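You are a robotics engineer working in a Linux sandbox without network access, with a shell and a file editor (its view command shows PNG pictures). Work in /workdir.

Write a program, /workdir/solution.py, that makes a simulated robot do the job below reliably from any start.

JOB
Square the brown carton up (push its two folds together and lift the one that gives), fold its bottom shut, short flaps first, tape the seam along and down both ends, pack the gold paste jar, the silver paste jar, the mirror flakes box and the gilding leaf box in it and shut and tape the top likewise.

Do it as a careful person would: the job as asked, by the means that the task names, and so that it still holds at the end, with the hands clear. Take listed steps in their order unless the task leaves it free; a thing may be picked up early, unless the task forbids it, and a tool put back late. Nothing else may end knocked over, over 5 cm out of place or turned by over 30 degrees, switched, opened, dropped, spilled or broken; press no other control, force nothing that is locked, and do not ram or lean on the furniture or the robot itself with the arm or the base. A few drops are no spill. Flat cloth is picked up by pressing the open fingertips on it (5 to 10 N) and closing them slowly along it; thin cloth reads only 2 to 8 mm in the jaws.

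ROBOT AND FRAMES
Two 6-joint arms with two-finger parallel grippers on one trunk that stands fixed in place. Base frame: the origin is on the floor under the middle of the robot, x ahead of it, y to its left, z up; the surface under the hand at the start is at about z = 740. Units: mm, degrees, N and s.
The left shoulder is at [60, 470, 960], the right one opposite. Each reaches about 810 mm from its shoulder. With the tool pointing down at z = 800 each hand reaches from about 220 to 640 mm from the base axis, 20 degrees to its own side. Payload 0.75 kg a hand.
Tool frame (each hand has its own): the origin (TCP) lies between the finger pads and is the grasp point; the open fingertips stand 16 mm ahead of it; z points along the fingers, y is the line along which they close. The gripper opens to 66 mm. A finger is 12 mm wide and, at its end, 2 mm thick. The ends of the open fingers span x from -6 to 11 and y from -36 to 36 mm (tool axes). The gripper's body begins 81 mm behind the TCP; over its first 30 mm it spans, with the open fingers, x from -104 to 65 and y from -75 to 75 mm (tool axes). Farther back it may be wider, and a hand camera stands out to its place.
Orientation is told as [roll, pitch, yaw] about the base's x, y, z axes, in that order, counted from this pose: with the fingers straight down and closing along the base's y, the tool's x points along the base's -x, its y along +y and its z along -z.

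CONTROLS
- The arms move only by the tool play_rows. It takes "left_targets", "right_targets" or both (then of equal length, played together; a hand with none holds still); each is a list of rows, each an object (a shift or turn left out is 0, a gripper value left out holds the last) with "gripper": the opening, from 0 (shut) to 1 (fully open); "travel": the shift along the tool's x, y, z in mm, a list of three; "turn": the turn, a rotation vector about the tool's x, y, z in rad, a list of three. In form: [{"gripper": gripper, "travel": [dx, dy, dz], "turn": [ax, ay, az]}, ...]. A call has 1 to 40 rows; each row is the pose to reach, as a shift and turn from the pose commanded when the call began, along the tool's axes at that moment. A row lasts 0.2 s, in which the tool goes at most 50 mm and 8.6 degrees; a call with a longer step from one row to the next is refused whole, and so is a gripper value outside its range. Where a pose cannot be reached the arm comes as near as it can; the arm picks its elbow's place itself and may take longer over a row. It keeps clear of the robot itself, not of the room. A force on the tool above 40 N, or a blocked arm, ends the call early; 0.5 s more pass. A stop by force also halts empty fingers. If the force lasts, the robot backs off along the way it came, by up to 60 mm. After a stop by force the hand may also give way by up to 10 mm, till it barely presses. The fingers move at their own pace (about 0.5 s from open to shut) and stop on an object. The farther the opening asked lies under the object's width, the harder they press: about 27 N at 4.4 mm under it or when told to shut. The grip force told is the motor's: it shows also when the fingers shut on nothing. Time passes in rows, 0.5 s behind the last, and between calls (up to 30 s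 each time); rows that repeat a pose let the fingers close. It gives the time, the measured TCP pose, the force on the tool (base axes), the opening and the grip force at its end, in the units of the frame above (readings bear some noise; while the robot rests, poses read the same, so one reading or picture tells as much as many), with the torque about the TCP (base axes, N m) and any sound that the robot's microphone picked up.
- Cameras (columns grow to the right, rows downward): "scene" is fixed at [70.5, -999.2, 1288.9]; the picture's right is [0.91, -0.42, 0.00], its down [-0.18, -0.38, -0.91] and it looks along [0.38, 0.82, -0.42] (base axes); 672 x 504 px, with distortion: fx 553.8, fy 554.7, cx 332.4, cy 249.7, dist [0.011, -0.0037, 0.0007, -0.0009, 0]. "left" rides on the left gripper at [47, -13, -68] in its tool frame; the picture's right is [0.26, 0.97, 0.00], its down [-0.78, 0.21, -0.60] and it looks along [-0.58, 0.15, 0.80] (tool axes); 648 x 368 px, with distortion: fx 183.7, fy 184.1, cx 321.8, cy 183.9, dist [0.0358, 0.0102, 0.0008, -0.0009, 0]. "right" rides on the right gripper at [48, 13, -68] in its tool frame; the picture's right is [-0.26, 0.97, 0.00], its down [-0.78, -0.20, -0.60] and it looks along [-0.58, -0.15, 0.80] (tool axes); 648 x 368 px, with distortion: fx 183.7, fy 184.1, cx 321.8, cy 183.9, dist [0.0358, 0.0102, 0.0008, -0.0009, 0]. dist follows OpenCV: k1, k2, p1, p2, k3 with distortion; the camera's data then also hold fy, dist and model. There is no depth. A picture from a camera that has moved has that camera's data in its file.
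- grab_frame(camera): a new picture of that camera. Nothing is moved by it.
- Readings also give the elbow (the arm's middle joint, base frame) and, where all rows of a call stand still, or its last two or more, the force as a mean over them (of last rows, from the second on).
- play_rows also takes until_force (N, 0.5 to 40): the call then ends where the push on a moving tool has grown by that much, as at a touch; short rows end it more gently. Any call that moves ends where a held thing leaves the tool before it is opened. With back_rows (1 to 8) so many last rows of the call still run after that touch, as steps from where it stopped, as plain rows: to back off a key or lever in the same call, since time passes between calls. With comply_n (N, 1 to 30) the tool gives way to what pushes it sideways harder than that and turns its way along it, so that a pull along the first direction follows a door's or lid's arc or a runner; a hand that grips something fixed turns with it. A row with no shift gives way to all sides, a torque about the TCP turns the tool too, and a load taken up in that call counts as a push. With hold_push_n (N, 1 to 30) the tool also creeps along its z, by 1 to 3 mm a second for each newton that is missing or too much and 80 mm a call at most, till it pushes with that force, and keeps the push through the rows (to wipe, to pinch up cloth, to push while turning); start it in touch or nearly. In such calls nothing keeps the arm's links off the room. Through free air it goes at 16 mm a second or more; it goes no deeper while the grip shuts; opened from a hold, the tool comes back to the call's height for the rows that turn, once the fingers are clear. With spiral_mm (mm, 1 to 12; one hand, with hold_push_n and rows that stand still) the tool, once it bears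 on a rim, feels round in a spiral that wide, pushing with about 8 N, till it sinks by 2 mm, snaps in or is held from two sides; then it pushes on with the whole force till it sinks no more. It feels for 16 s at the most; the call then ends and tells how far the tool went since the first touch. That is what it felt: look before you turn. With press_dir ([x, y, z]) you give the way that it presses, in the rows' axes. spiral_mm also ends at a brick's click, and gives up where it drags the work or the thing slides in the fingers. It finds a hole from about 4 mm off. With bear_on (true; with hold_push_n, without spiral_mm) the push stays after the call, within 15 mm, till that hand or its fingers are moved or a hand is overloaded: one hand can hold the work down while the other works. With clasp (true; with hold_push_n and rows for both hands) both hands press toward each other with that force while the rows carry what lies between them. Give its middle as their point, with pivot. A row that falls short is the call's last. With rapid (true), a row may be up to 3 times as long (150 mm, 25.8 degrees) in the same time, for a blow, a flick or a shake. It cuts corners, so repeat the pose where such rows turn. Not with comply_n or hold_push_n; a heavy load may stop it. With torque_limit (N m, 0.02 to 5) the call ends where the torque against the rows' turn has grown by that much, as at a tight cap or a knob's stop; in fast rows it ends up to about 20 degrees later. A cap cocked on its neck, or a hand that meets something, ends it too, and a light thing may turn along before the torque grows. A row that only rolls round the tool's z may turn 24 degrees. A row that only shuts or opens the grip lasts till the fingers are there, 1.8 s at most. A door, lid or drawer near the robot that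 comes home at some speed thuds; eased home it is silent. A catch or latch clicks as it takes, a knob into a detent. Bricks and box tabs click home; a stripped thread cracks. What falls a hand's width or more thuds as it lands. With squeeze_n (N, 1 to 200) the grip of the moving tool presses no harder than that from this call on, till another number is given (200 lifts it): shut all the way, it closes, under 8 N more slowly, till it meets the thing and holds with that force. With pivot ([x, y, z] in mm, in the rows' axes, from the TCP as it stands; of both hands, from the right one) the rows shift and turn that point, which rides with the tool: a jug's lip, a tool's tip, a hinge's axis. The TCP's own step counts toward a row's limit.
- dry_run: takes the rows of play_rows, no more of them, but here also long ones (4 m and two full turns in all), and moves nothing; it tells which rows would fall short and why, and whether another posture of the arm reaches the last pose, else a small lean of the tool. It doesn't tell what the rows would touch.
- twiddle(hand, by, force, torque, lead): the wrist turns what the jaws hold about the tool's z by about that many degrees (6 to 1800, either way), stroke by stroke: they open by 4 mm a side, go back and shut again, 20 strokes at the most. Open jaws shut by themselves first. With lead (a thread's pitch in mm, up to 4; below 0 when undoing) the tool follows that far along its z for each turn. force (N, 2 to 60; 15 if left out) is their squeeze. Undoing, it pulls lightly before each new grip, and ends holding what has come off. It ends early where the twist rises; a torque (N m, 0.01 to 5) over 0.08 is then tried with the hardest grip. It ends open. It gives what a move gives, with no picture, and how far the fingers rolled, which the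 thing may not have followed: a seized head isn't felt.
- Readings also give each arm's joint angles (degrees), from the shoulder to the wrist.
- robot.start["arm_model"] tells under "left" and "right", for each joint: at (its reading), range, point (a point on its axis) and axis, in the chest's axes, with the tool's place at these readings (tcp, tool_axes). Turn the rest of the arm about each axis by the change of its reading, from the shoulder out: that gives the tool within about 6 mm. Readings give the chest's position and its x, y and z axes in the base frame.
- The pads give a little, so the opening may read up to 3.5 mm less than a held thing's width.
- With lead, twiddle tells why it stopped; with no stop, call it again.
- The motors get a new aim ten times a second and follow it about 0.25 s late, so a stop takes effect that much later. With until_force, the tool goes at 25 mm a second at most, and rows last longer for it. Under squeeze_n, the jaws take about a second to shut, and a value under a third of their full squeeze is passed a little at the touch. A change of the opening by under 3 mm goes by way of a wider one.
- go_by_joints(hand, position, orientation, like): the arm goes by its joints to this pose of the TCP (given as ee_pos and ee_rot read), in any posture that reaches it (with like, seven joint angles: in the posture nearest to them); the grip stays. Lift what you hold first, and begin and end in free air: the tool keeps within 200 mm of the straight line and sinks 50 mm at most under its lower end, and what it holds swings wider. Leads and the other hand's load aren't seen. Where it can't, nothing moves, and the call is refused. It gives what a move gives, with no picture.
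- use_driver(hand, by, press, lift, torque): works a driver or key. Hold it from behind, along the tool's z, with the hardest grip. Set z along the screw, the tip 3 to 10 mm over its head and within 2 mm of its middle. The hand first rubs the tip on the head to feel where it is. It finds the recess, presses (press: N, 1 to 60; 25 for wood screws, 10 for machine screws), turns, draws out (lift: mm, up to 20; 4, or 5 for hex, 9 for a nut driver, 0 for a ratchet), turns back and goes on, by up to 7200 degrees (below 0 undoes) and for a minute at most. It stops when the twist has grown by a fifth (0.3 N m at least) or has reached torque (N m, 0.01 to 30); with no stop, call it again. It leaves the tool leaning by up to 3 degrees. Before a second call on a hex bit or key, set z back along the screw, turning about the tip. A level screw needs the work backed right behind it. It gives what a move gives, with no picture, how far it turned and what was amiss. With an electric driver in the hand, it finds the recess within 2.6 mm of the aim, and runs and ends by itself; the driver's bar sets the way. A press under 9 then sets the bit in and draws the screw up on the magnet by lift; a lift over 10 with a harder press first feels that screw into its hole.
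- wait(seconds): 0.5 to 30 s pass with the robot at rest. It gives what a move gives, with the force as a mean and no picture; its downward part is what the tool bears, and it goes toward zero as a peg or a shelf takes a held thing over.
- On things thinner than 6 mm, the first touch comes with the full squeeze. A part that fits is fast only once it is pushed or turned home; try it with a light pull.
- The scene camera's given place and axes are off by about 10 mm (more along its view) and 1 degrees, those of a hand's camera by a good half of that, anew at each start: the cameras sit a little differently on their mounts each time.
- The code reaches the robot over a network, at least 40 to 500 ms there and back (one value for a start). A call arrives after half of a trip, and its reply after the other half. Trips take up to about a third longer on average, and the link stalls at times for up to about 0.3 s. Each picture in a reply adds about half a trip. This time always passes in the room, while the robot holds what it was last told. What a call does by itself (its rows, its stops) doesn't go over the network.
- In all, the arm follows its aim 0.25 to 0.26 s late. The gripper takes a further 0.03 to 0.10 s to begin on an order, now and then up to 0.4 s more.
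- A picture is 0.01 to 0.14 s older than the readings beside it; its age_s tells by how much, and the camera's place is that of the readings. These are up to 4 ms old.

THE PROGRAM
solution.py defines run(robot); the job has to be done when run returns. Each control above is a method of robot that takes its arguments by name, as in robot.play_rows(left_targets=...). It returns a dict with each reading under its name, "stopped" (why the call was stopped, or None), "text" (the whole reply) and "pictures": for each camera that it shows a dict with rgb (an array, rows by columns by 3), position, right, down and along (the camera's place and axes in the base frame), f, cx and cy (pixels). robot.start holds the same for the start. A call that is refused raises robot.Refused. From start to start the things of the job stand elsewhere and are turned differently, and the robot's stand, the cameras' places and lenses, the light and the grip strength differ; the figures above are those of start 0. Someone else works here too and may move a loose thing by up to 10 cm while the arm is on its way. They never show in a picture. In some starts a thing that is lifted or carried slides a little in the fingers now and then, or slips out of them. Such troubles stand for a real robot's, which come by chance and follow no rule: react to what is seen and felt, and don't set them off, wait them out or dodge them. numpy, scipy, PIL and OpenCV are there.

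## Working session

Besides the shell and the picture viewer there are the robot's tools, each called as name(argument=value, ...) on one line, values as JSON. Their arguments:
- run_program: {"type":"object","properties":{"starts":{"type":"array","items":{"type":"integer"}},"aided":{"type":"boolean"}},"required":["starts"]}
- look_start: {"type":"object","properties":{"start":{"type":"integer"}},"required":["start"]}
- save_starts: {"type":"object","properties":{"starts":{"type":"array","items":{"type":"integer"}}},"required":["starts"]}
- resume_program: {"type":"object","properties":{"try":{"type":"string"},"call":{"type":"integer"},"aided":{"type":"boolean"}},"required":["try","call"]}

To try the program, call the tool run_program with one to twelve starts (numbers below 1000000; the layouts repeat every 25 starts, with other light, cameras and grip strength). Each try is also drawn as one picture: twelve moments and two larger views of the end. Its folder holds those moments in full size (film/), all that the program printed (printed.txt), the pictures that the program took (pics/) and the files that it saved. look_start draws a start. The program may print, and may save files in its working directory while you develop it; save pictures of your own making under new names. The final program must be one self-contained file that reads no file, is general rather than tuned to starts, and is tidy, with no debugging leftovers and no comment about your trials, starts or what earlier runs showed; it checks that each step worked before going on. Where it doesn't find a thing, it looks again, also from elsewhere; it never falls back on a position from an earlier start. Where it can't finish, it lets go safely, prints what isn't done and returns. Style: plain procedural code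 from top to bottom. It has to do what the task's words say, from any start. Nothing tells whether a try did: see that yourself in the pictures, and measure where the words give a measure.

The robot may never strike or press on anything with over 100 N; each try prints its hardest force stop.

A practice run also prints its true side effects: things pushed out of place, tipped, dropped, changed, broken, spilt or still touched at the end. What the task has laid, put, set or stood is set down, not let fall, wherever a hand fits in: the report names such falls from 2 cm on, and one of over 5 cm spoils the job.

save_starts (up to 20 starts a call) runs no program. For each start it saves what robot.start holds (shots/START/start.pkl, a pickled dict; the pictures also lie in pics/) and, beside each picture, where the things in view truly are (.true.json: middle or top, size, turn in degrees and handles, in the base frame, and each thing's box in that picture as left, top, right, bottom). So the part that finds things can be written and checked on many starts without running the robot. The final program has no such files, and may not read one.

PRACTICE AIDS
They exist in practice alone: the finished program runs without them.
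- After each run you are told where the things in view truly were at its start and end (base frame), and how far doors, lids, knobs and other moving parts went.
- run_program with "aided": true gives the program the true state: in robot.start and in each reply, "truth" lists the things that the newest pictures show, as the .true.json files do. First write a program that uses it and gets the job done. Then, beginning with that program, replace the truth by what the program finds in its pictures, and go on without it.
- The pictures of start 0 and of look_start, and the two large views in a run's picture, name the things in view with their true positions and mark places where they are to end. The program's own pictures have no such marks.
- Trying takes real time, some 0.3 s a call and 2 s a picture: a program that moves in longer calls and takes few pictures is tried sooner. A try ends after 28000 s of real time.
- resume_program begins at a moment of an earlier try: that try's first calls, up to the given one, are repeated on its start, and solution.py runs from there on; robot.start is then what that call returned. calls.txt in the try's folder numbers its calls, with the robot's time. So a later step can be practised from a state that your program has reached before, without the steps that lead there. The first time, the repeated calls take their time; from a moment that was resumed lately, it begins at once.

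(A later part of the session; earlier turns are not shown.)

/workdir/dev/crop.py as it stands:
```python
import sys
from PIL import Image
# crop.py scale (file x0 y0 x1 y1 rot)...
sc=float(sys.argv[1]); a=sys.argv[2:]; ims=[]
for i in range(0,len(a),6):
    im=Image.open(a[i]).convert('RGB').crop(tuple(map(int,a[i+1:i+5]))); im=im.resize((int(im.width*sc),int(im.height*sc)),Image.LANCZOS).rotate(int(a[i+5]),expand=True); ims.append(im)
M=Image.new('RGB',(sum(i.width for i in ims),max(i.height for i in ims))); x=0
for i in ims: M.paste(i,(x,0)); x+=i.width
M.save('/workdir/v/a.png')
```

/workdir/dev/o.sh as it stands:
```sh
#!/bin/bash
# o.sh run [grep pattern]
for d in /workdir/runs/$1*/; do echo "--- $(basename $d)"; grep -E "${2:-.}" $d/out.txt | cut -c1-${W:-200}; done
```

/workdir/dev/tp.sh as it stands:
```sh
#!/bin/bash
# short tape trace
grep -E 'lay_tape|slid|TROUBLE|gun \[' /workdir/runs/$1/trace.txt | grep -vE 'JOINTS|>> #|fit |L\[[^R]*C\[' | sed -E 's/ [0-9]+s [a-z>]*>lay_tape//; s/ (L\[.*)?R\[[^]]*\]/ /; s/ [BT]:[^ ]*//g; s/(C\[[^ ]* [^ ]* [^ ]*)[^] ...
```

run_program(starts=[77,79,81,84,85,87], aided=true)

```text
start 77: the program ran to its end; ended at 1216 s after 659 calls; force stops 0; side effects: none; picture: runs/053_start77/film.png
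truly, at the start (base frame, mm): brown carton middle [356.0, -129.0, 742.0], turned -99.0 degrees; gold paste jar middle [399.0, 54.0, 758.0], turned 35.0 degrees; brown carton inside top [317.0, -122.0, 813.0], turned -99.0 degrees; silver paste jar middle [325.0, 143.0, 758.0], turned 152.0 degrees; mirror flakes box middle [587.0, 32.0, 757.0], turned -8.0 degrees; gilding leaf box middle [578.0, 155.0, 754.0], turned -120.0 degrees; brown carton back wall middle [333.0, -267.0, 751.0], turned to 178.0 degrees (shut 90.0, open 0.0); brown carton back top flap middle [413.0, -280.0, 751.0], turned to 0.0 degrees (shut 90.0, open 0.0); brown carton back bottom flap middle [253.0, -253.0, 751.0], turned to 0.0 degrees (shut 90.0, open 0.0); brown carton left wall middle [361.0, -99.0, 748.0], turned to 2.0 degrees (shut 90.0, open 0.0); brown carton front top flap middle [436.0, -142.0, 742.0], turned to 0.0 degrees (shut 90.0, open 0.0); brown carton left top flap middle [437.0, -112.0, 748.0], turned to 0.0 degrees (shut 90.0, open 0.0); brown carton front bottom flap middle [276.0, -115.0, 742.0], turned to 0.0 degrees (shut 90.0, open 0.0); brown carton left bottom flap middle [285.0, -86.0, 748.0], turned to 0.0 degrees (shut 90.0, open 0.0); red tape gun middle [435.0, -527.0, 769.0], turned 1.0 degrees
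truly, at the end (base frame, mm): brown carton middle [373.0, 45.0, 787.0], turned -20.0 degrees; mirror flakes box middle [408.0, -68.0, 764.0], turned -115.0 degrees; gilding leaf box middle [343.0, -41.0, 757.0], turned -110.0 degrees; red tape gun middle [420.0, -411.0, 769.0], turned 64.0 degrees; brown carton back top flap middle [336.0, -66.0, 857.0], turned to 48.6 degrees (shut 90.0, open 0.0); brown carton back wall middle [327.0, -92.0, 787.0], turned to 91.1 degrees (shut 90.0, open 0.0); brown carton right top flap middle [412.0, -46.0, 831.0], turned to 87.5 degrees (shut 90.0, open 0.0); brown carton front top flap middle [364.0, 19.0, 856.0], turned to 50.9 degrees (shut 90.0, open 0.0); brown carton right wall middle [446.0, -58.0, 787.0], turned to 88.9 degrees (shut 90.0, open 0.0); brown carton left top flap middle [288.0, -1.0, 831.0], turned to 87.6 degrees (shut 90.0, open 0.0); brown carton back bottom flap middle [339.0, -58.0, 742.0], turned to 90.0 degrees (shut 90.0, open 0.0); brown carton left wall middle [254.0, 11.0, 787.0], turned to 88.9 degrees (shut 90.0, open 0.0); brown carton right bottom flap middle [412.0, -46.0, 745.0], turned to 89.7 degrees (shut 90.0, open 0.0)
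truly, parts that move: brown carton back wall turns from 90 (shut) to 0 (open) degrees: 178 at the start, 45 to 178 on the way, 91.1 at the end; brown carton back top flap turns from 90 (shut) to 0 (open) degrees: 0 at the start, -100.6 to 90.3 on the way, 48.6 at the end; brown carton back bottom flap turns from 90 (shut) to 0 (open) degrees: 0 at the start, -8.7 to 90.4 on the way, 90 at the end; brown carton left wall turns from 90 (shut) to 0 (open) degrees: 2 at the start, 2 to 135 on the way, 88.9 at the end; brown carton front top flap turns from 90 (shut) to 0 (open) degrees: 0 at the start, -94.6 to 90.2 on the way, 50.9 at the end; brown carton left top flap turns from 90 (shut) to 0 (open) degrees: 0 at the start, 0 to 126.8 on the way, 87.6 at the end; brown carton front bottom flap turns from 90 (shut) to 0 (open) degrees: 0 at the start, -2.3 to 90.4 on the way, 90 at the end; brown carton left bottom flap turns from 90 (shut) to 0 (open) degrees: 0 at the start, 0 to 153.1 on the way, 89.7 at the end
Stopped: the tape tore off early. Not done: tape the top.

start 79: the program ran to its end; ended at 532 s after 344 calls; force stops 0; side effects: none; picture: runs/053_start79/film.png
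truly, at the start (base frame, mm): brown carton middle [336.0, -99.0, 742.0], turned -63.0 degrees; gold paste jar middle [313.0, 186.0, 758.0], turned -153.0 degrees; brown carton inside top [301.0, -117.0, 813.0], turned -63.0 degrees; silver paste jar middle [618.0, 43.0, 758.0], turned 137.0 degrees; mirror flakes box middle [393.0, 84.0, 757.0], turned 69.0 degrees; gilding leaf box middle [562.0, -82.0, 754.0], turned -128.0 degrees; brown carton back wall middle [400.0, -224.0, 751.0], turned to 178.0 degrees (shut 90.0, open 0.0); brown carton back bottom flap middle [327.0, -261.0, 751.0], turned to 0.0 degrees (shut 90.0, open 0.0); brown carton back top flap middle [472.0, -187.0, 751.0], turned to 0.0 degrees (shut 90.0, open 0.0); brown carton left wall middle [322.0, -72.0, 748.0], turned to 2.0 degrees (shut 90.0, open 0.0); brown carton front bottom flap middle [264.0, -136.0, 742.0], turned to 0.0 degrees (shut 90.0, open 0.0); brown carton front top flap middle [409.0, -62.0, 742.0], turned to 0.0 degrees (shut 90.0, open 0.0); brown carton left bottom flap middle [253.0, -107.0, 748.0], turned to 0.0 degrees (shut 90.0, open 0.0); brown carton left top flap middle [391.0, -37.0, 748.0], turned to 0.0 degrees (shut 90.0, open 0.0); red tape gun middle [433.0, -549.0, 769.0], turned 26.0 degrees
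truly, at the end (base frame, mm): brown carton middle [394.0, 30.0, 787.0], turned -20.0 degrees; brown carton inside top [369.0, -37.0, 748.0], turned -20.0 degrees; silver paste jar middle [679.0, 55.0, 758.0], turned 136.0 degrees; mirror flakes box middle [479.0, 186.0, 757.0], turned 145.0 degrees; gilding leaf box middle [595.0, -191.0, 754.0], turned -153.0 degrees; brown carton left top flap middle [273.0, -1.0, 865.0], turned to -0.0 degrees (shut 90.0, open 0.0); brown carton left wall middle [273.0, -1.0, 787.0], turned to 90.3 degrees (shut 90.0, open 0.0); brown carton left bottom flap middle [307.0, -14.0, 746.0], turned to 89.9 degrees (shut 90.0, open 0.0); brown carton back top flap middle [333.0, -131.0, 853.0], turned to -55.3 degrees (shut 90.0, open 0.0); brown carton back wall middle [343.0, -104.0, 787.0], turned to 89.7 degrees (shut 90.0, open 0.0); brown carton back bottom flap middle [355.0, -70.0, 742.0], turned to 90.0 degrees (shut 90.0, open 0.0); brown carton front top flap middle [404.0, 57.0, 855.0], turned to -51.1 degrees (shut 90.0, open 0.0); brown carton front bottom flap middle [382.0, -3.0, 742.0], turned to 90.2 degrees (shut 90.0, open 0.0); brown carton right bottom flap middle [431.0, -60.0, 746.0], turned to 89.9 degrees (shut 90.0, open 0.0); brown carton right top flap middle [464.0, -72.0, 865.0], turned to 0.0 degrees (shut 90.0, open 0.0); brown carton right wall middle [464.0, -72.0, 787.0], turned to 90.3 degrees (shut 90.0, open 0.0)
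truly, parts that move: brown carton back wall turns from 90 (shut) to 0 (open) degrees: 178 at the start, 45 to 178 on the way, 89.7 at the end; brown carton back bottom flap turns from 90 (shut) to 0 (open) degrees: 0 at the start, -11.1 to 90.4 on the way, 90 at the end; brown carton back top flap turns from 90 (shut) to 0 (open) degrees: 0 at the start, -100.7 to 0.5 on the way, -55.3 at the end; brown carton left wall turns from 90 (shut) to 0 (open) degrees: 2 at the start, 2 to 135 on the way, 90.3 at the end; brown carton front bottom flap turns from 90 (shut) to 0 (open) degrees: 0 at the start, -3.1 to 90.3 on the way, 90.2 at the end; brown carton front top flap turns from 90 (shut) to 0 (open) degrees: 0 at the start, -93.7 to 3.1 on the way, -51.1 at the end; brown carton left bottom flap turns from 90 (shut) to 0 (open) degrees: 0 at the start, 0 to 154.4 on the way, 89.9 at the end; brown carton left top flap turns from 90 (shut) to 0 (open) degrees: 0 at the start, 0 to 0 on the way, -0 at the end
Stopped: I can't get at the silver paste jar. Not done: pack the silver paste jar, pack the mirror flakes box, pack the gilding leaf box, fold the top shut, tape the top.

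start 81: the program ran to its end; ended at 357 s after 230 calls; force stops 0; side effects: none; picture: runs/053_start81/film.png
truly, at the start (base frame, mm): brown carton middle [387.0, -180.0, 742.0], turned -67.0 degrees; gold paste jar middle [207.0, -32.0, 758.0], turned 5.0 degrees; brown carton inside top [351.0, -196.0, 813.0], turned -67.0 degrees; silver paste jar middle [500.0, 97.0, 758.0], turned 88.0 degrees; mirror flakes box middle [301.0, 57.0, 757.0], turned 0.0 degrees; gilding leaf box middle [523.0, -6.0, 754.0], turned 17.0 degrees; brown carton back bottom flap middle [367.0, -341.0, 751.0], turned to 0.0 degrees (shut 90.0, open 0.0); brown carton back wall middle [442.0, -309.0, 751.0], turned to 178.0 degrees (shut 90.0, open 0.0); brown carton right bottom flap middle [382.0, -367.0, 744.0], turned to -0.0 degrees (shut 90.0, open 0.0); brown carton right wall middle [454.0, -337.0, 744.0], turned to 2.0 degrees (shut 90.0, open 0.0); brown carton front bottom flap middle [312.0, -212.0, 742.0], turned to 0.0 degrees (shut 90.0, open 0.0); brown carton left bottom flap middle [304.0, -183.0, 748.0], turned to 0.0 degrees (shut 90.0, open 0.0); brown carton left wall middle [375.0, -153.0, 748.0], turned to 2.0 degrees (shut 90.0, open 0.0); brown carton back top flap middle [517.0, -277.0, 751.0], turned to 0.0 degrees (shut 90.0, open 0.0); brown carton left top flap middle [447.0, -122.0, 748.0], turned to 0.0 degrees (shut 90.0, open 0.0); brown carton right top flap middle [525.0, -307.0, 744.0], turned to -0.0 degrees (shut 90.0, open 0.0)
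truly, at the end (base frame, mm): brown carton middle [407.0, 39.0, 856.0], turned 166.0 degrees; gold paste jar middle [412.0, 149.0, 758.0], turned 112.0 degrees; brown carton inside top [390.0, -30.0, 896.0], turned 166.0 degrees; silver paste jar middle [500.0, 97.0, 758.0], turned 88.0 degrees; mirror flakes box middle [303.0, 150.0, 757.0], turned -3.0 degrees; gilding leaf box middle [583.0, -161.0, 754.0], turned 30.0 degrees; brown carton right wall middle [291.0, -6.0, 856.0], turned to 89.6 degrees (shut 90.0, open 0.0); brown carton right bottom flap middle [325.0, -14.0, 899.0], turned to 89.5 degrees (shut 90.0, open 0.0); brown carton back bottom flap middle [378.0, -73.0, 924.0], turned to 52.0 degrees (shut 90.0, open 0.0); brown carton right top flap middle [291.0, -5.0, 779.0], turned to -0.0 degrees (shut 90.0, open 0.0); brown carton front bottom flap middle [401.0, 12.0, 924.0], turned to 51.9 degrees (shut 90.0, open 0.0); brown carton back wall middle [372.0, -100.0, 856.0], turned to 90.4 degrees (shut 90.0, open 0.0); brown carton back top flap middle [372.0, -100.0, 775.0], turned to 0.1 degrees (shut 90.0, open 0.0); brown carton left bottom flap middle [454.0, -47.0, 899.0], turned to 89.2 degrees (shut 90.0, open 0.0); brown carton front top flap middle [407.0, 39.0, 775.0], turned to 1.0 degrees (shut 90.0, open 0.0); brown carton left wall middle [488.0, -56.0, 856.0], turned to 89.6 degrees (shut 90.0, open 0.0)
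truly, parts that move: brown carton back bottom flap turns from 90 (shut) to 0 (open) degrees: 0 at the start, -10 to 90.4 on the way, 52 at the end; brown carton back wall turns from 90 (shut) to 0 (open) degrees: 178 at the start, 45 to 178 on the way, 90.4 at the end; brown carton right bottom flap turns from 90 (shut) to 0 (open) degrees: -0 at the start, -0 to 152.9 on the way, 89.5 at the end; brown carton right wall turns from 90 (shut) to 0 (open) degrees: 2 at the start, 2 to 135 on the way, 89.6 at the end; brown carton front bottom flap turns from 90 (shut) to 0 (open) degrees: 0 at the start, -0.3 to 90.3 on the way, 51.9 at the end; brown carton left bottom flap turns from 90 (shut) to 0 (open) degrees: 0 at the start, 0 to 153 on the way, 89.2 at the end; brown carton left wall turns from 90 (shut) to 0 (open) degrees: 2 at the start, 2 to 135 on the way, 89.6 at the end; brown carton back top flap turns from 90 (shut) to 0 (open) degrees: 0 at the start, -0.7 to 0.3 on the way, 0.1 at the end
Stopped: the right hand has no clear way to [ 324. -632.  817.]. Not done: tape the bottom, turn it over, open the top, pack the gold paste jar, pack the silver paste jar, pack the mirror flakes box, pack the gilding leaf box, fold the top shut, tape the top.

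start 84: the program ran to its end; ended at 1517 s after 818 calls; force stops 0; side effects: none; picture: runs/053_start84/film.png
truly, at the start (base frame, mm): brown carton middle [480.0, -130.0, 742.0], turned -113.0 degrees; gold paste jar middle [591.0, 186.0, 758.0], turned 84.0 degrees; brown carton inside top [444.0, -114.0, 813.0], turned -113.0 degrees; silver paste jar middle [429.0, 40.0, 758.0], turned -40.0 degrees; mirror flakes box middle [344.0, 96.0, 757.0], turned 104.0 degrees; gilding leaf box middle [550.0, 45.0, 754.0], turned -74.0 degrees; brown carton back bottom flap middle [350.0, -226.0, 751.0], turned to 0.0 degrees (shut 90.0, open 0.0); brown carton right bottom flap middle [342.0, -255.0, 744.0], turned to -0.0 degrees (shut 90.0, open 0.0); brown carton left bottom flap middle [421.0, -72.0, 748.0], turned to 0.0 degrees (shut 90.0, open 0.0); brown carton front bottom flap middle [406.0, -98.0, 742.0], turned to 0.0 degrees (shut 90.0, open 0.0); brown carton back wall middle [425.0, -258.0, 751.0], turned to 178.0 degrees (shut 90.0, open 0.0); brown carton left wall middle [492.0, -102.0, 748.0], turned to 2.0 degrees (shut 90.0, open 0.0); brown carton back top flap middle [500.0, -291.0, 751.0], turned to 0.0 degrees (shut 90.0, open 0.0); brown carton front top flap middle [555.0, -162.0, 742.0], turned to 0.0 degrees (shut 90.0, open 0.0); brown carton left top flap middle [563.0, -133.0, 748.0], turned to 0.0 degrees (shut 90.0, open 0.0)
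truly, at the end (base frame, mm): brown carton middle [395.0, 39.0, 787.0], turned -19.0 degrees; mirror flakes box middle [431.0, -67.0, 764.0], turned 69.0 degrees; brown carton left wall middle [278.0, 4.0, 787.0], turned to 87.5 degrees (shut 90.0, open 0.0); brown carton left top flap middle [312.0, -7.0, 829.0], turned to 89.7 degrees (shut 90.0, open 0.0); brown carton back top flap middle [365.0, -65.0, 833.0], turned to 90.0 degrees (shut 90.0, open 0.0); brown carton front top flap middle [384.0, 5.0, 833.0], turned to 90.0 degrees (shut 90.0, open 0.0); brown carton back wall middle [353.0, -99.0, 787.0], turned to 92.5 degrees (shut 90.0, open 0.0); brown carton front bottom flap middle [384.0, 5.0, 742.0], turned to 90.0 degrees (shut 90.0, open 0.0); brown carton right top flap middle [436.0, -53.0, 829.0], turned to 89.7 degrees (shut 90.0, open 0.0); brown carton right bottom flap middle [436.0, -53.0, 745.0], turned to 89.7 degrees (shut 90.0, open 0.0); brown carton right wall middle [471.0, -64.0, 787.0], turned to 87.5 degrees (shut 90.0, open 0.0)
truly, parts that move: brown carton back bottom flap turns from 90 (shut) to 0 (open) degrees: 0 at the start, -9.7 to 90.4 on the way, 90 at the end; brown carton right bottom flap turns from 90 (shut) to 0 (open) degrees: -0 at the start, -0 to 151.6 on the way, 89.7 at the end; brown carton left bottom flap turns from 90 (shut) to 0 (open) degrees: 0 at the start, 0 to 151.3 on the way, 89.7 at the end; brown carton front bottom flap turns from 90 (shut) to 0 (open) degrees: 0 at the start, -1.5 to 90.3 on the way, 90 at the end; brown carton back wall turns from 90 (shut) to 0 (open) degrees: 178 at the start, 45 to 178 on the way, 92.5 at the end; brown carton left wall turns from 90 (shut) to 0 (open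) degrees: 2 at the start, 2 to 135 on the way, 87.5 at the end; brown carton back top flap turns from 90 (shut) to 0 (open) degrees: 0 at the start, -99.1 to 90.3 on the way, 90 at the end; brown carton front top flap turns from 90 (shut) to 0 (open) degrees: 0 at the start, -94.8 to 90.2 on the way, 90 at the end
Stopped: the tape tore off early. Not done: tape the top.

start 85: the program ran to its end; ended at 650 s after 332 calls; force stops 0; side effects: none; picture: runs/053_start85/film.png
truly, at the start (base frame, mm): brown carton middle [395.0, -97.0, 742.0], turned -75.0 degrees; gold paste jar middle [622.0, 70.0, 758.0], turned -94.0 degrees; brown carton inside top [357.0, -107.0, 813.0], turned -75.0 degrees; silver paste jar middle [356.0, 73.0, 758.0], turned 31.0 degrees; mirror flakes box middle [367.0, 219.0, 757.0], turned -1.0 degrees; gilding leaf box middle [528.0, 105.0, 754.0], turned 15.0 degrees; brown carton left bottom flap middle [312.0, -88.0, 748.0], turned to 0.0 degrees (shut 90.0, open 0.0); brown carton front bottom flap middle [317.0, -118.0, 742.0], turned to 0.0 degrees (shut 90.0, open 0.0); brown carton left wall middle [387.0, -68.0, 748.0], turned to 2.0 degrees (shut 90.0, open 0.0); brown carton back bottom flap middle [353.0, -253.0, 751.0], turned to 0.0 degrees (shut 90.0, open 0.0); brown carton back wall middle [432.0, -232.0, 751.0], turned to 178.0 degrees (shut 90.0, open 0.0); brown carton right bottom flap middle [365.0, -281.0, 744.0], turned to -0.0 degrees (shut 90.0, open 0.0); brown carton left top flap middle [462.0, -47.0, 748.0], turned to 0.0 degrees (shut 90.0, open 0.0); brown carton right wall middle [440.0, -261.0, 744.0], turned to 2.0 degrees (shut 90.0, open 0.0); brown carton front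 top flap middle [474.0, -75.0, 742.0], turned to 0.0 degrees (shut 90.0, open 0.0); brown carton back top flap middle [510.0, -210.0, 751.0], turned to 0.0 degrees (shut 90.0, open 0.0)
truly, at the end (base frame, mm): brown carton middle [387.0, 38.0, 787.0], turned -17.0 degrees; gold paste jar middle [669.0, -8.0, 758.0], turned -94.0 degrees; brown carton inside top [365.0, -31.0, 748.0], turned -17.0 degrees; silver paste jar middle [338.0, 132.0, 758.0], turned 9.0 degrees; mirror flakes box middle [367.0, 219.0, 757.0], turned -1.0 degrees; gilding leaf box middle [528.0, 160.0, 754.0], turned -33.0 degrees; brown carton left top flap middle [271.0, -2.0, 865.0], turned to -0.0 degrees (shut 90.0, open 0.0); brown carton left wall middle [271.0, -2.0, 787.0], turned to 87.2 degrees (shut 90.0, open 0.0); brown carton left bottom flap middle [306.0, -11.0, 746.0], turned to 89.9 degrees (shut 90.0, open 0.0); brown carton back top flap middle [341.0, -129.0, 853.0], turned to -55.3 degrees (shut 90.0, open 0.0); brown carton back wall middle [350.0, -101.0, 787.0], turned to 92.8 degrees (shut 90.0, open 0.0); brown carton back bottom flap middle [361.0, -67.0, 742.0], turned to 90.0 degrees (shut 90.0, open 0.0); brown carton front top flap middle [395.0, 65.0, 854.0], turned to -53.7 degrees (shut 90.0, open 0.0); brown carton front bottom flap middle [376.0, 4.0, 742.0], turned to 90.2 degrees (shut 90.0, open 0.0); brown carton right bottom flap middle [431.0, -53.0, 746.0], turned to 89.9 degrees (shut 90.0, open 0.0); brown carton right top flap middle [466.0, -62.0, 865.0], turned to -0.1 degrees (shut 90.0, open 0.0)
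truly, parts that move: brown carton left bottom flap turns from 90 (shut) to 0 (open) degrees: 0 at the start, 0 to 152.5 on the way, 89.9 at the end; brown carton front bottom flap turns from 90 (shut) to 0 (open) degrees: 0 at the start, -1.5 to 90.3 on the way, 90.2 at the end; brown carton left wall turns from 90 (shut) to 0 (open) degrees: 2 at the start, 2 to 135 on the way, 87.2 at the end; brown carton back bottom flap turns from 90 (shut) to 0 (open) degrees: 0 at the start, -9.5 to 90.4 on the way, 90 at the end; brown carton back wall turns from 90 (shut) to 0 (open) degrees: 178 at the start, 45 to 178 on the way, 92.8 at the end; brown carton right bottom flap turns from 90 (shut) to 0 (open) degrees: -0 at the start, -0 to 153.5 on the way, 89.9 at the end; brown carton left top flap turns from 90 (shut) to 0 (open) degrees: 0 at the start, 0 to 0 on the way, -0 at the end; brown carton right wall turns from 90 (shut) to 0 (open) degrees: 2 at the start, 2 to 135 on the way, 87.2 at the end
Stopped: I can't get at the gold paste jar. Not done: pack the gold paste jar, pack the silver paste jar, pack the mirror flakes box, pack the gilding leaf box, fold the top shut, tape the top.

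start 87: the program ran to its end; ended at 702 s after 461 calls; force stops 0; side effects: none; picture: runs/053_start87/film.png
truly, at the start (base frame, mm): gold paste jar middle [365.0, 151.0, 758.0], turned 120.0 degrees; brown carton inside top [408.0, -217.0, 813.0], turned -70.0 degrees; silver paste jar middle [492.0, 133.0, 758.0], turned 171.0 degrees; mirror flakes box middle [492.0, 27.0, 757.0], turned -150.0 degrees; gilding leaf box middle [605.0, 34.0, 754.0], turned 72.0 degrees; brown carton back wall middle [493.0, -335.0, 751.0], turned to 178.0 degrees (shut 90.0, open 0.0); brown carton back bottom flap middle [417.0, -363.0, 751.0], turned to 0.0 degrees (shut 90.0, open 0.0); brown carton right bottom flap middle [430.0, -390.0, 744.0], turned to -0.0 degrees (shut 90.0, open 0.0); brown carton back top flap middle [570.0, -307.0, 751.0], turned to 0.0 degrees (shut 90.0, open 0.0); brown carton right top flap middle [576.0, -337.0, 744.0], turned to -0.0 degrees (shut 90.0, open 0.0); red tape gun middle [483.0, -522.0, 769.0], turned 15.0 degrees; brown carton front bottom flap middle [369.0, -231.0, 742.0], turned to 0.0 degrees (shut 90.0, open 0.0); brown carton left wall middle [435.0, -175.0, 748.0], turned to 2.0 degrees (shut 90.0, open 0.0); brown carton front top flap middle [522.0, -176.0, 742.0], turned to 0.0 degrees (shut 90.0, open 0.0); brown carton left bottom flap middle [363.0, -201.0, 748.0], turned to 0.0 degrees (shut 90.0, open 0.0); brown carton left top flap middle [508.0, -149.0, 748.0], turned to 0.0 degrees (shut 90.0, open 0.0)
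truly, at the end (base frame, mm): brown carton middle [385.0, 33.0, 787.0], turned -18.0 degrees; brown carton inside top [363.0, -35.0, 748.0], turned -18.0 degrees; silver paste jar middle [315.0, 23.0, 765.0], turned 162.0 degrees; mirror flakes box middle [421.0, -82.0, 764.0], turned 65.0 degrees; gilding leaf box middle [605.0, 34.0, 754.0], turned 72.0 degrees; brown carton left top flap middle [268.0, -3.0, 865.0], turned to 0.0 degrees (shut 90.0, open 0.0); brown carton left wall middle [268.0, -3.0, 787.0], turned to 88.2 degrees (shut 90.0, open 0.0); brown carton back top flap middle [335.0, -132.0, 854.0], turned to -53.8 degrees (shut 90.0, open 0.0); brown carton back wall middle [344.0, -104.0, 787.0], turned to 91.8 degrees (shut 90.0, open 0.0); brown carton back bottom flap middle [355.0, -70.0, 742.0], turned to 90.0 degrees (shut 90.0, open 0.0); brown carton front top flap middle [394.0, 60.0, 855.0], turned to -52.7 degrees (shut 90.0, open 0.0); brown carton front bottom flap middle [374.0, -1.0, 742.0], turned to 90.2 degrees (shut 90.0, open 0.0); brown carton right bottom flap middle [427.0, -57.0, 746.0], turned to 89.8 degrees (shut 90.0, open 0.0); brown carton right top flap middle [461.0, -68.0, 865.0], turned to -0.0 degrees (shut 90.0, open 0.0); brown carton right wall middle [461.0, -68.0, 787.0], turned to 88.2 degrees (shut 90.0, open 0.0)
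truly, parts that move: brown carton back wall turns from 90 (shut) to 0 (open) degrees: 178 at the start, 45 to 178 on the way, 91.8 at the end; brown carton back bottom flap turns from 90 (shut) to 0 (open) degrees: 0 at the start, -9.7 to 90.3 on the way, 90 at the end; brown carton right bottom flap turns from 90 (shut) to 0 (open) degrees: -0 at the start, -0 to 153.1 on the way, 89.8 at the end; brown carton back top flap turns from 90 (shut) to 0 (open) degrees: 0 at the start, -98.2 to 1 on the way, -53.8 at the end; brown carton right top flap turns from 90 (shut) to 0 (open) degrees: -0 at the start, -0 to -0 on the way, -0 at the end; brown carton front bottom flap turns from 90 (shut) to 0 (open) degrees: 0 at the start, -2.6 to 90.3 on the way, 90.2 at the end; brown carton left wall turns from 90 (shut) to 0 (open) degrees: 2 at the start, 2 to 135 on the way, 88.2 at the end; brown carton front top flap turns from 90 (shut) to 0 (open) degrees: 0 at the start, -96.4 to 1.8 on the way, -52.7 at the end
Stopped: I can't get at the gilding leaf box. Not done: pack the gilding leaf box, fold the top shut, tape the top.
```

```bash
cd /workdir/dev; W=170 ./o.sh 053 'TROUBLE|STOPPED|heard|END|JOINTS'
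```

```text
--- 053_start77
#79 JOINTS >stand_up:1325 right [53 15 79 -3 88 44] [52 24 75 0 80 71]
#108 STOPPED shut>crease_short:1459 stopped in row 2 (right hand): the held thing left the tool; the commanded pose is now the measured one
#120 STOPPED shut>crease_short:1459 stopped in row 2 (right hand): the held thing left the tool; the commanded pose is now the measured one
#165 JOINTS tape>lay_tape:1631 right [-24 -35 104 20 78 136] [31 17 73 27 53 -55]
#166 JOINTS tape>lay_tape:1631 right [19 -2 76 23 70 -12] [31 17 73 27 53 -55]
#203 heard tape>lay_tape:1657 snap
#208 JOINTS tape>put_gun_back:1576 right [-11 -25 100 15 70 130] [-23 7 152 132 21 26]
#229 JOINTS >turn_over:1695 left [35 28 107 94 47 25] [33 38 87 64 59 67]
#229 JOINTS >turn_over:1695 right [41 14 134 142 36 -6] [41 17 130 121 28 36]
#452 JOINTS tape>lay_tape:1631 right [-24 -38 119 21 65 133] [33 19 84 33 42 -65]
#453 JOINTS tape>lay_tape:1631 right [19 -5 92 26 58 -12] [33 19 84 33 42 -65]
#467 heard tape>lay_tape:1637 snap, rip
TROUBLE Trouble('the tape tore off early') [('tape_seam', 1672), ('lay_tape', 1637), ('press_on_wall', 1623), ('roll', 1614)]
#470 heard get_>put_gun_back:1576 snap
#470 JOINTS get_>put_gun_back:1576 right [1 -29 107 23 67 52] [-23 6 152 131 21 27]
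#471 JOINTS get_>put_gun_back:1576 right [-28 -23 131 65 52 98] [-23 6 152 131 21 27]
#517 JOINTS tape>lay_tape:1631 right [-21 -34 117 25 67 108] [33 16 89 29 37 -57]
#518 JOINTS tape>lay_tape:1631 right [30 -1 91 23 53 -41] [33 16 89 29 37 -57]
#533 heard tape>lay_tape:1637 rip, snap, rip
TROUBLE Trouble('the tape tore off early') [('tape_seam', 1672), ('lay_tape', 1637), ('press_on_wall', 1623), ('roll', 1614)]
#536 heard get_>put_gun_back:1576 snap
#536 JOINTS get_>put_gun_back:1576 right [1 -30 109 21 66 59] [-23 7 152 132 21 26]
#537 JOINTS get_>put_gun_back:1576 right [-27 -20 134 73 49 90] [-23 7 152 132 21 26]
#575 JOINTS tape>lay_tape:1631 right [-22 -37 118 23 66 121] [33 15 90 29 37 -57]
#576 JOINTS tape>lay_tape:1631 right [25 -5 94 23 54 -27] [33 15 90 29 37 -57]
#590 heard tape>lay_tape:1637 snap, rip
TROUBLE Trouble('the tape tore off early') [('tape_seam', 1672), ('lay_tape', 1637), ('press_on_wall', 1623), ('roll', 1614)]
#593 heard get_>put_gun_back:1576 snap
#593 JOINTS get_>put_gun_back:1576 right [-4 -23 92 19 75 84] [-23 6 152 131 21 27]
#594 JOINTS get_>put_gun_back:1576 right [-25 -9 135 91 42 71] [-23 6 152 131 21 27]
#637 JOINTS tape>lay_tape:1631 right [-18 -27 123 26 52 107] [33 15 90 30 37 -58]
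#638 JOINTS tape>lay_tape:1631 right [28 5 94 27 44 -39] [33 15 90 30 37 -58]
#652 heard tape>lay_tape:1637 rip, snap, rip
TROUBLE Trouble('the tape tore off early') [('tape_seam', 1672), ('lay_tape', 1637), ('press_on_wall', 1623), ('roll', 1614)]
#655 heard get_>put_gun_back:1576 snap, thud
#655 JOINTS get_>put_gun_back:1576 right [0 -31 109 22 66 60] [-23 6 152 131 21 27]
#656 STOPPED get_>put_gun_back:1576 stopped in row 1 (right hand): the held thing left the tool; the commanded pose is now the measured one
#656 JOINTS get_>put_gun_back:1576 right [0 -31 109 22 66 61] [-23 6 152 131 21 27]
#657 JOINTS get_>put_gun_back:1576 right [0 -31 109 22 66 60] [-23 6 152 131 21 27]
END C[354 -23 -20 89 47 0] B:,90,, T:88,88,51,49 mir[70 -23 -69]t0 gil[-1 -19 -76]t0 real 1797 calls 659 sim 1215.5
--- 053_start79
#111 JOINTS >stand_up:1325 right [51 18 75 -3 90 39] [51 25 75 0 81 71]
#217 heard tape>lay_tape:1657 snap
#222 JOINTS tape>put_gun_back:1576 right [-40 -9 101 42 76 105] [-39 15 136 77 35 48]
#242 JOINTS >turn_over:1695 left [35 27 108 93 46 26] [34 38 87 64 59 67]
#242 JOINTS >turn_over:1695 right [40 14 134 141 35 -5] [40 16 129 119 28 39]
TROUBLE Trouble("I can't get at the silver paste jar") [('pack', 1739), ('take_item', 1039), ('plan', 1731)]
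TROUBLE Trouble("I can't get at the silver paste jar") [('pack', 1739), ('take_item', 1039), ('plan', 1731)]
TROUBLE Trouble("I can't get at the silver paste jar") [('pack', 1739), ('take_item', 1039), ('plan', 1731)]
TROUBLE Trouble("I can't get at the silver paste jar") [('pack', 1739), ('take_item', 1039), ('plan', 1731)]
END C[374 -37 -20 90 47 0] B:90,90,90,90 T:-0,0,-51,-55 gol[-74 -35 -68]t0 real 813 calls 344 sim 531.6
--- 053_start81
#145 JOINTS >stand_up:1325 right [50 13 83 -4 87 31] [52 25 75 0 81 71]
TROUBLE Trouble('the right hand has no clear way to [ 324. -632.  817.]') [('tape_seam', 1671), ('take_gun', 1547), ('travel', 860), ('route', 851)]
TROUBLE Trouble('the right hand has no clear way to [ 324. -632.  817.]') [('tape_seam', 1671), ('take_gun', 1547), ('travel', 860), ('route', 851)]
TROUBLE Trouble('the right hand has no clear way to [ 324. -632.  817.]') [('tape_seam', 1671), ('take_gun', 1547), ('travel', 860), ('route', 851)]
TROUBLE Trouble('the right hand has no clear way to [ 324. -632.  817.]') [('tape_seam', 1671), ('take_gun', 1547), ('travel', 860), ('route', 851)]
END C[387 -31 -14 90 116 0] B:89,90,52,52 T:-0,-0,1,0  real 577 calls 230 sim 356.5
--- 053_start84
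#123 JOINTS >stand_up:1325 right [52 21 72 -3 91 44] [52 25 74 0 81 71]
#151 STOPPED shut>crease_short:1459 stopped in row 2 (right hand): the held thing left the tool; the commanded pose is now the measured one
#198 JOINTS tape>lay_tape:1631 right [-12 -28 111 20 63 125] [32 18 73 26 53 -55]
#199 JOINTS tape>lay_tape:1631 right [24 6 78 24 60 -22] [32 18 73 26 53 -55]
#228 heard tape>lay_tape:1650 snap
TROUBLE Trouble('the tape tore off early') [('tape_seam', 1672), ('lay_tape', 1650), ('roll', 1614)]
#231 JOINTS get_>put_gun_back:1576 right [-11 -29 101 14 74 144] [-16 8 149 128 22 28]
#272 JOINTS tape>lay_tape:1631 right [-11 -27 110 20 62 125] [34 14 79 23 48 -49]
#273 JOINTS tape>lay_tape:1631 right [28 4 81 20 56 -23] [34 14 79 23 48 -49]
#299 heard tape>lay_tape:1647 snap
TROUBLE Trouble('the tape tore off early') [('tape_seam', 1672), ('lay_tape', 1647), ('roll', 1614)]
#302 JOINTS get_>put_gun_back:1576 right [-5 -24 96 14 72 130] [-16 7 149 126 21 30]
#323 JOINTS tape>lay_tape:1631 right [-9 -23 106 24 65 101] [34 16 76 23 50 -50]
#362 heard tape>lay_tape:1657 snap
#367 JOINTS tape>put_gun_back:1576 right [-8 -25 100 16 70 135] [-16 7 149 124 21 32]
#389 JOINTS >turn_over:1695 left [36 28 107 94 47 25] [35 39 87 65 59 67]
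#389 JOINTS >turn_over:1695 right [41 14 133 142 35 -6] [42 17 129 121 27 37]
#600 JOINTS tape>lay_tape:1631 right [-11 -24 121 26 51 108] [33 21 82 34 44 -67]
#601 JOINTS tape>lay_tape:1631 right [26 9 88 31 50 -40] [33 21 82 34 44 -67]
#617 heard tape>lay_tape:1637 snap, rip
TROUBLE Trouble('the tape tore off early') [('tape_seam', 1672), ('lay_tape', 1637), ('press_on_wall', 1623), ('roll', 1614)]
#620 heard get_>put_gun_back:1576 snap
#620 JOINTS get_>put_gun_back:1576 right [10 -26 105 25 67 36] [-16 8 149 127 21 29]
#621 JOINTS get_>put_gun_back:1576 right [-21 -29 128 55 59 109] [-16 8 149 127 21 29]
#658 JOINTS tape>lay_tape:1631 right [-8 -24 120 25 51 100] [34 17 88 28 37 -56]
#677 heard tape>lay_tape:1637 rip, snap, rip
TROUBLE Trouble('the tape tore off early') [('tape_seam', 1672), ('lay_tape', 1637), ('press_on_wall', 1623), ('roll', 1614)]
#680 heard get_>put_gun_back:1576 snap
#680 JOINTS get_>put_gun_back:1576 right [3 -31 109 21 68 63] [-16 7 149 125 21 31]
#681 JOINTS get_>put_gun_back:1576 right [-20 -15 135 80 45 81] [-16 7 149 125 21 31]
#720 JOINTS tape>lay_tape:1631 right [-8 -20 117 29 53 85] [34 17 88 28 37 -56]
#738 heard tape>lay_tape:1638 snap, rip
TROUBLE Trouble('the tape tore off early') [('tape_seam', 1672), ('lay_tape', 1638), ('roll', 1614)]
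#741 heard get_>put_gun_back:1576 snap
#741 JOINTS get_>put_gun_back:1576 right [-1 -19 97 19 67 96] [-16 7 149 126 21 30]
#742 JOINTS get_>put_gun_back:1576 right [-16 0 142 106 30 52] [-16 7 149 126 21 30]
#779 JOINTS tape>lay_tape:1631 right [-9 -23 120 26 51 97] [34 17 88 28 37 -55]
#804 heard tape>lay_tape:1647 snap
TROUBLE Trouble('the tape tore off early') [('tape_seam', 1672), ('lay_tape', 1647), ('roll', 1614)]
END C[375 -31 -19 88 47 0] B:,90,90, T:90,90,90,90 mir[66 -16 -69]t0 real 2620 calls 818 sim 1516.2
--- 053_start85
#126 JOINTS >stand_up:1325 right [52 19 74 -3 90 44] [51 24 75 0 81 71]
#197 JOINTS tape>lay_tape:1631 right [-13 -23 94 27 79 91] [31 17 75 27 53 -55]
#236 heard tape>lay_tape:1657 snap
#241 JOINTS tape>put_gun_back:1576 right [-17 -22 98 25 75 129] [-21 10 145 102 26 42]
#262 JOINTS >turn_over:1695 left [35 28 108 95 47 25] [34 39 87 65 59 66]
#262 JOINTS >turn_over:1695 right [40 14 134 140 35 -5] [40 16 129 120 28 38]
TROUBLE Trouble("I can't get at the gold paste jar") [('pack', 1739), ('take_item', 1039), ('plan', 1731)]
TROUBLE Trouble("I can't get at the gold paste jar") [('pack', 1739), ('take_item', 1039), ('plan', 1731)]
TROUBLE Trouble("I can't get at the gold paste jar") [('pack', 1739), ('take_item', 1039), ('plan', 1731)]
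TROUBLE Trouble("I can't get at the gold paste jar") [('pack', 1739), ('take_item', 1039), ('plan', 1731)]
END C[374 -32 -17 87 47 0] B:90,90,90,90 T:-0,-0,-54,-55  real 1030 calls 332 sim 649.5
--- 053_start87
#141 JOINTS >stand_up:1325 right [51 17 77 -4 89 39] [52 24 75 0 81 71]
#186 STOPPED shut>crease_short:1459 stopped in row 2 (right hand): the held thing left the tool; the commanded pose is now the measured one
#240 JOINTS tape>lay_tape:1631 right [-8 -12 96 25 64 76] [32 13 79 23 50 -50]
#275 heard tape>lay_tape:1657 snap
#280 JOINTS tape>put_gun_back:1576 right [-20 -15 91 23 73 132] [-25 13 137 94 24 52]
#301 JOINTS >turn_over:1695 left [34 28 108 95 48 24] [33 39 87 65 59 66]
#301 JOINTS >turn_over:1695 right [41 13 134 141 34 -5] [41 16 130 119 27 39]
TROUBLE Trouble("I can't get at the gilding leaf box") [('pack', 1739), ('take_item', 1039), ('plan', 1731)]
TROUBLE Trouble("I can't get at the gilding leaf box") [('pack', 1739), ('take_item', 1039), ('plan', 1731)]
TROUBLE Trouble("I can't get at the gilding leaf box") [('pack', 1739), ('take_item', 1039), ('plan', 1731)]
TROUBLE Trouble("I can't get at the gilding leaf box") [('pack', 1739), ('take_item', 1039), ('plan', 1731)]
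END C[371 -35 -19 88 47 0] B:90,90,90,90 T:0,-0,-53,-54 gol[-68 -37 -68]t0 sil[-66 40 -68]t0 mir[68 -26 -69]t0 real 1128 calls 461 sim 701.6
```

```bash
cd /workdir/dev; grep '^==' ../runs/053_start77/out.txt | tail -5 | cut -c1-80; ./tp.sh 053_start77 | awk -F'[#: ]' '{n=$2; if($1==">>") n=$5; if (n>380 && n<520) print}'
```

```text
== #382 658s fold the top shut C[371 -32 -18 89 47 0] B:90,,90,90 T:-0,-0,-52,-5
== #433 750s tape the top C[367 -26 -12 89 47 0] B:90,90,90,90 T:87,87,47,48 gol
== #481 855s tape the top C[347 -22 -13 89 47 0] B:,90,90, T:88,87,50,48 mir[68 
== #547 985s tape the top C[351 -23 -19 89 47 0] B:,90,90, T:88,88,50,48 mir[69 
== #604 1108s tape the top C[355 -22 -19 89 47 0] B:,90,90, T:88,88,51,49 mir[69
>>   #435 gun [447 -529 2] moved[0 0 0] sh0.51 err[ 3.9 -1.1  1.2]
>>   #451 slid [1 0 -4]  gun[-6 1 -3][0 -1 0] roller[327 -491 -49]
#452:1631 e[-164 -419 113]F[-4 1 -9]w21.5 q119 C[367 -26 -12] gun[-4 1 -2][0 -1 1] roller[267 -420 276]  
#453:1631 e[-37 -156 122]F[-7 -2 -8]w21.5 q92 C[367 -26 -12] gun[-1 1 1][0 0 1] roller[51 -159 109]  
#454:1631 e[2 -1 -5]F[-8 -5 -6]w21.5 q84 C[367 -26 -12] gun[-2 0 1][0 -1 1] roller[145 -68 -42]  
>>   #460 slid [0 0 -10]  gun[-2 1 0][0 -1 0] roller[145 -66 -42]
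#464:1636 e[1 -1 -6]F[-8 -7 -5]w21.5 q74 C[367 -26 -12] gun[-2 0 0][-1 -1 1] roller[131 -15 -59]  
#465:1637 e[6 -2 -1]F[13 6 -2]w21.8 q79 C[367 -26 -12] gun[-2 0 1][-1 0 3] roller[117 -14 -55]  
#466:1637 e[-1 3 -3]F[10 3 -6]w22.0 q80 C[367 -26 -12] gun[-2 1 1][0 -1 6] roller[117 -11 -56]  rip
#467:1637 e[-2 3 -5]F[6 -1 -10]w22.0 q76 C[367 -26 -12] gun[-1 0 1][-1 0 6] roller[115 -11 -28]  snap, rip
>>   #477 gun [440 -522 7] moved[-2 5 5] sh0.63 err[ 3.5 -1.4  1. ]
>>   #500 gun [440 -522 7] moved[0 0 0] sh0.56 err[ 3.2 -1.1  1.2]
>>   #516 slid [1 0 -2]  gun[-5 2 -3][0 0 1] roller[363 -416 -52]
#517:1631 e[-144 -381 114]F[-5 1 -7]w21.5 q117 C[374 -32 -19] gun[-4 1 -2][0 -1 1] roller[266 -292 273]  
#518:1631 e[-50 -60 103]F[-6 -4 -8]w21.5 q91 C[374 -32 -19] gun[-1 0 2][-1 0 1] roller[95 -137 66]  
#519:1631 e[-1 4 -6]F[-2 -2 -2]w21.5 q89 C[374 -32 -19] gun[-1 0 2][-1 0 2] roller[145 -63 -44]  
```

```bash
cd /workdir/dev; ./tp.sh 053_start84 | grep -vE ':1631|:165[0-9] .*[0-9]\] *$' | awk -F'[#: ]' '{n=$2; if($1==">>") n=$5; if ((n>205 && n<300)||(n>606&&n<620)||(n>728&&n<740)||(n>786)) print}' | sed -E 's/ q[0-9]+//; s/C\[[^]]*\] //'
```

```text
>>   #206 slid [0 0 -5]  gun[0 2 -4][-1 2 0] roller[143 -61 -44]
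#211:1636 e[2 -2 -6]F[-9 -8 -7]w21.8 gun[-1 2 -4][-2 2 0] roller[133 -1 -59]  
#212:1637 e[7 -4 -5]F[15 6 -3]w21.8 gun[0 3 -3][-1 2 2] roller[116 0 -60]  
#213:1637 e[7 -5 -7]F[10 5 -2]w21.8 gun[-1 2 -3][-1 2 2] roller[116 -1 -62]  
#214:1637 e[-4 3 -8]F[9 4 -5]w21.8 gun[-1 3 -3][-3 2 2] roller[100 3 -62]  
#215:1637 e[-4 5 -5]F[-5 -9 -10]w21.8 gun[-1 3 -4][0 3 2] roller[98 9 -29]  rip
#216:1638 e[-4 5 -6]F[11 4 0]w21.8 gun[-1 3 -3][-3 2 2] roller[98 6 -30]  
#217:1638 e[-5 5 -6]F[-5 -8 -10]w21.8 gun[0 3 -3][-3 2 2] roller[98 5 -9]  rip
#218:1639 e[-6 5 -3]F[-2 -4 -8]w21.8 gun[0 3 -4][-3 2 2] roller[98 5 -6]  
#219:1639 e[-4 4 -6]F[2 1 -8]w21.8 gun[-1 3 -3][-1 3 1] roller[87 8 8]  
#220:1640 e[2 -1 -5]F[10 9 1]w21.8 gun[0 2 -3][-1 3 1] roller[83 5 9]  
#221:1641 e[6 -3 -8]F[9 7 3]w21.8 gun[0 3 -3][0 2 1] roller[90 0 4]  rip
#222:1642 e[18 -9 -10]F[13 4 2]w23.1 gun[1 3 -3][-2 3 7] roller[88 -4 5]  
#226:1647 e[3 -1 -2]F[5 8 7]w22.8 gun[1 5 -1][-9 -2 6] roller[-51 -15 11]  rip
#227:1649 e[1 -1 -4]F[2 0 3]w22.4 gun[2 4 -2][-9 -2 6] roller[-76 -18 12]  
#228:1650 e[3 0 -4]F[2 -6 -1]w22.4 gun[2 5 -2][-9 -2 6] roller[-86 -17 12]  snap
>> TROUBLE Trouble('the tape tore off early') [('tape_seam', 1672), ('lay_tape', 1650), ('roll', 1614)]
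>>   #237 gun [460 -477 12] moved[6 1 1] sh0.60 err[-0.6 -1.1  0.9]
>>   #261 gun [461 -477 12] moved[0 0 0] sh0.60 err[-0.2 -1.1  0.9]
>>   #271 slid [-2 0 -5]  gun[-3 1 0][0 -1 0] roller[370 -367 -112]
>>   #280 slid [-1 0 -8]  gun[-2 2 -1][-2 -2 -1] roller[143 -71 -40]
#285:1636 e[1 0 0]F[-10 -7 -8]w21.8 gun[-3 2 0][-1 -2 -1] roller[129 -14 -52]  
#286:1637 e[0 1 0]F[4 2 -3]w21.8 gun[-3 2 0][-2 -2 -1] roller[129 -14 -52]  
#287:1637 e[4 -4 0]F[14 7 -2]w21.8 gun[-2 3 0][-1 -2 2] roller[116 -17 -53]  
#288:1637 e[-2 2 1]F[12 4 -4]w22.1 gun[-2 3 0][-2 -2 6] roller[117 -14 -53]  
#289:1637 e[-6 4 4]F[0 -6 -9]w22.1 gun[-1 3 0][0 -1 6] roller[110 -9 -19]  rip, rip
#290:1638 e[-6 6 0]F[-4 -9 -7]w22.1 gun[-1 3 0][0 -1 6] roller[107 -8 -2]  
#291:1639 e[-7 6 2]F[6 2 -1]w22.1 gun[-2 3 0][-2 -1 6] roller[106 -8 1]  
#292:1639 e[-4 5 0]F[2 1 -7]w22.1 gun[-1 3 0][0 -1 5] roller[102 -8 15]  
#293:1640 e[1 1 -1]F[9 8 -1]w22.1 gun[-1 3 0][0 -1 5] roller[96 -12 16]  
#294:1641 e[3 0 -8]F[9 7 2]w22.1 gun[-2 3 0][-1 -1 5] roller[96 -14 7]  
#295:1642 e[1 -1 -3]F[6 6 2]w22.1 gun[-2 2 0][-2 -1 6] roller[53 -14 11]  
#299:1647 e[2 0 -4]F[4 9 4]w22.1 gun[-2 3 0][-2 -2 5] roller[-62 -18 11]  snap
>> TROUBLE Trouble('the tape tore off early') [('tape_seam', 1672), ('lay_tape', 1647), ('roll', 1614)]
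>>   #608 slid [-1 0 -7]  gun[-3 3 -1][2 -1 0] roller[144 -67 -41]
#613:1636 e[-1 1 -3]F[-8 -7 -6]w21.8 gun[-4 3 0][-1 -2 0] roller[129 -13 -55]  
#614:1637 e[3 -3 -2]F[14 7 -4]w21.8 gun[-2 3 -1][-1 -1 4] roller[117 -16 -55]  
#615:1637 e[3 -3 -2]F[6 0 -5]w21.8 gun[-2 2 -1][-1 -1 4] roller[118 -16 -55]  
#616:1637 e[-5 2 -2]F[8 2 -7]w22.1 gun[-2 3 0][-2 -1 6] roller[113 -12 -56]  rip
#617:1637 e[-5 4 -5]F[7 0 -10]w22.1 gun[-3 4 1][-1 -1 6] roller[113 -11 -27]  snap, rip
>> TROUBLE Trouble('the tape tore off early') [('tape_seam', 1672), ('lay_tape', 1637), ('press_on_wall', 1623), ('roll', 1614)]
>> TROUBLE Trouble('the tape tore off early') [('tape_seam', 1672), ('lay_tape', 1637), ('press_on_wall', 1623), ('roll', 1614)]
#732:1636 e[-3 2 -3]F[-8 -6 -6]w21.8 gun[-3 3 0][1 -1 -1] roller[122 -14 -55]  
#733:1637 e[3 -3 -3]F[13 5 -5]w21.8 gun[-2 3 0][-1 -2 4] roller[118 -21 -56]  
#734:1637 e[-3 2 -4]F[11 3 -6]w22.1 gun[-2 3 0][-4 -2 6] roller[117 -18 -57]  
#735:1637 e[-5 5 -6]F[7 0 -9]w22.1 gun[-3 3 0][-2 -2 5] roller[110 -16 -27]  
#736:1637 e[-6 5 -4]F[5 -1 -1]w22.1 gun[-2 3 0][-3 -2 6] roller[112 -15 -57]  rip
#737:1637 e[-6 6 -8]F[6 0 -9]w22.1 gun[-2 3 0][-2 -2 6] roller[110 -16 -29]  
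#738:1638 e[-7 6 -7]F[6 0 -10]w22.1 gun[-2 3 1][-2 -2 6] roller[110 -16 -8]  snap, rip
>> TROUBLE Trouble('the tape tore off early') [('tape_seam', 1672), ('lay_tape', 1638), ('roll', 1614)]
>>   #787 slid [0 0 -10]  gun[-2 2 -1][-2 -1 0] roller[144 -64 -39]
#792:1636 e[-2 -2 0]F[-8 -6 -6]w21.8 gun[-2 2 0][-1 -1 0] roller[129 -16 -53]  
#793:1637 e[5 -5 0]F[13 5 -4]w21.8 gun[-1 3 0][-2 -1 2] roller[118 -20 -54]  
#794:1637 e[-4 1 -2]F[11 3 -7]w22.1 gun[-2 3 0][-3 -1 6] roller[116 -17 -55]  
#795:1637 e[-4 3 -3]F[7 -1 -10]w22.1 gun[-1 3 0][-3 -1 6] roller[117 -14 -26]  rip
#796:1638 e[-4 4 -2]F[5 0 -8]w22.1 gun[-1 3 0][-1 -1 6] roller[115 -11 -4]  rip
#797:1639 e[-5 4 0]F[8 7 -4]w21.8 gun[-1 3 0][-3 -1 5] roller[100 -11 15]  rip
#798:1640 e[0 1 -3]F[8 8 -2]w21.8 gun[0 3 1][-2 0 5] roller[94 -13 13]  
#799:1641 e[2 -2 -3]F[5 4 0]w21.8 gun[-1 3 0][0 0 5] roller[94 -14 11]  
#800:1642 e[2 -3 -3]F[7 7 4]w21.8 gun[-1 3 0][-3 0 5] roller[53 -18 11]  
#804:1647 e[2 -2 -3]F[3 7 2]w21.8 gun[-1 3 1][-2 -1 5] roller[-63 -19 11]  snap
>> TROUBLE Trouble('the tape tore off early') [('tape_seam', 1672), ('lay_tape', 1647), ('roll', 1614)]
>>   #812 gun [454 -473 15] moved[0 5 4] sh0.63 err[ 0.  -0.7  0.8]
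```

```bash
cd /workdir/dev; python3 crop.py 2 ../runs/053_start84/end150.png 230 80 480 340 180 ../runs/053_start77/end150.png 230 80 480 340 180; grep -h "snap" ../runs/0[2-5]*/out.txt | grep -o "heard .*" | sort | uniq -c | sort -rn | head -20
```

```text
      6 heard tape>lay_tape:1657 snap
      6 heard get_>put_gun_back:1576 snap
      3 heard tape_seam:1550 snap
      3 heard tape>lay_tape:1637 snap, rip
      3 heard tape>lay_tape:1637 rip, snap, rip
      3 heard get_clear:1660>put_gun_back:1490 snap
      2 heard tape>lay_tape:1647 snap
      2 heard tape>lay_tape:1641 snap
      1 heard tape_seam:1542 snap
      1 heard tape>lay_tape:1650 snap
      1 heard tape>lay_tape:1638 snap, rip
      1 heard get_>put_gun_back:1576 snap, thud
      1 heard >lay_tape:1944 snap
      1 heard >lay_tape:1943 snapTraceback (most recent call last):
  File "/workdir/dev/crop.py", line 6, in <module>
    im=Image.open(a[i]).convert('RGB').crop(tuple(map(int,a[i+1:i+5]))); im=im.resize((int(im.width*sc),int(im.height*sc)),Image.LANCZOS).rotate(int(a[i+5]),expand=True); ims.append(im)
       ~~~~~~~~~~^^^^^^
    fp = builtins.open(filename, "rb")
FileNotFoundError: [Errno 2] No such file or directory: '../runs/053_start77/end150.png'
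```

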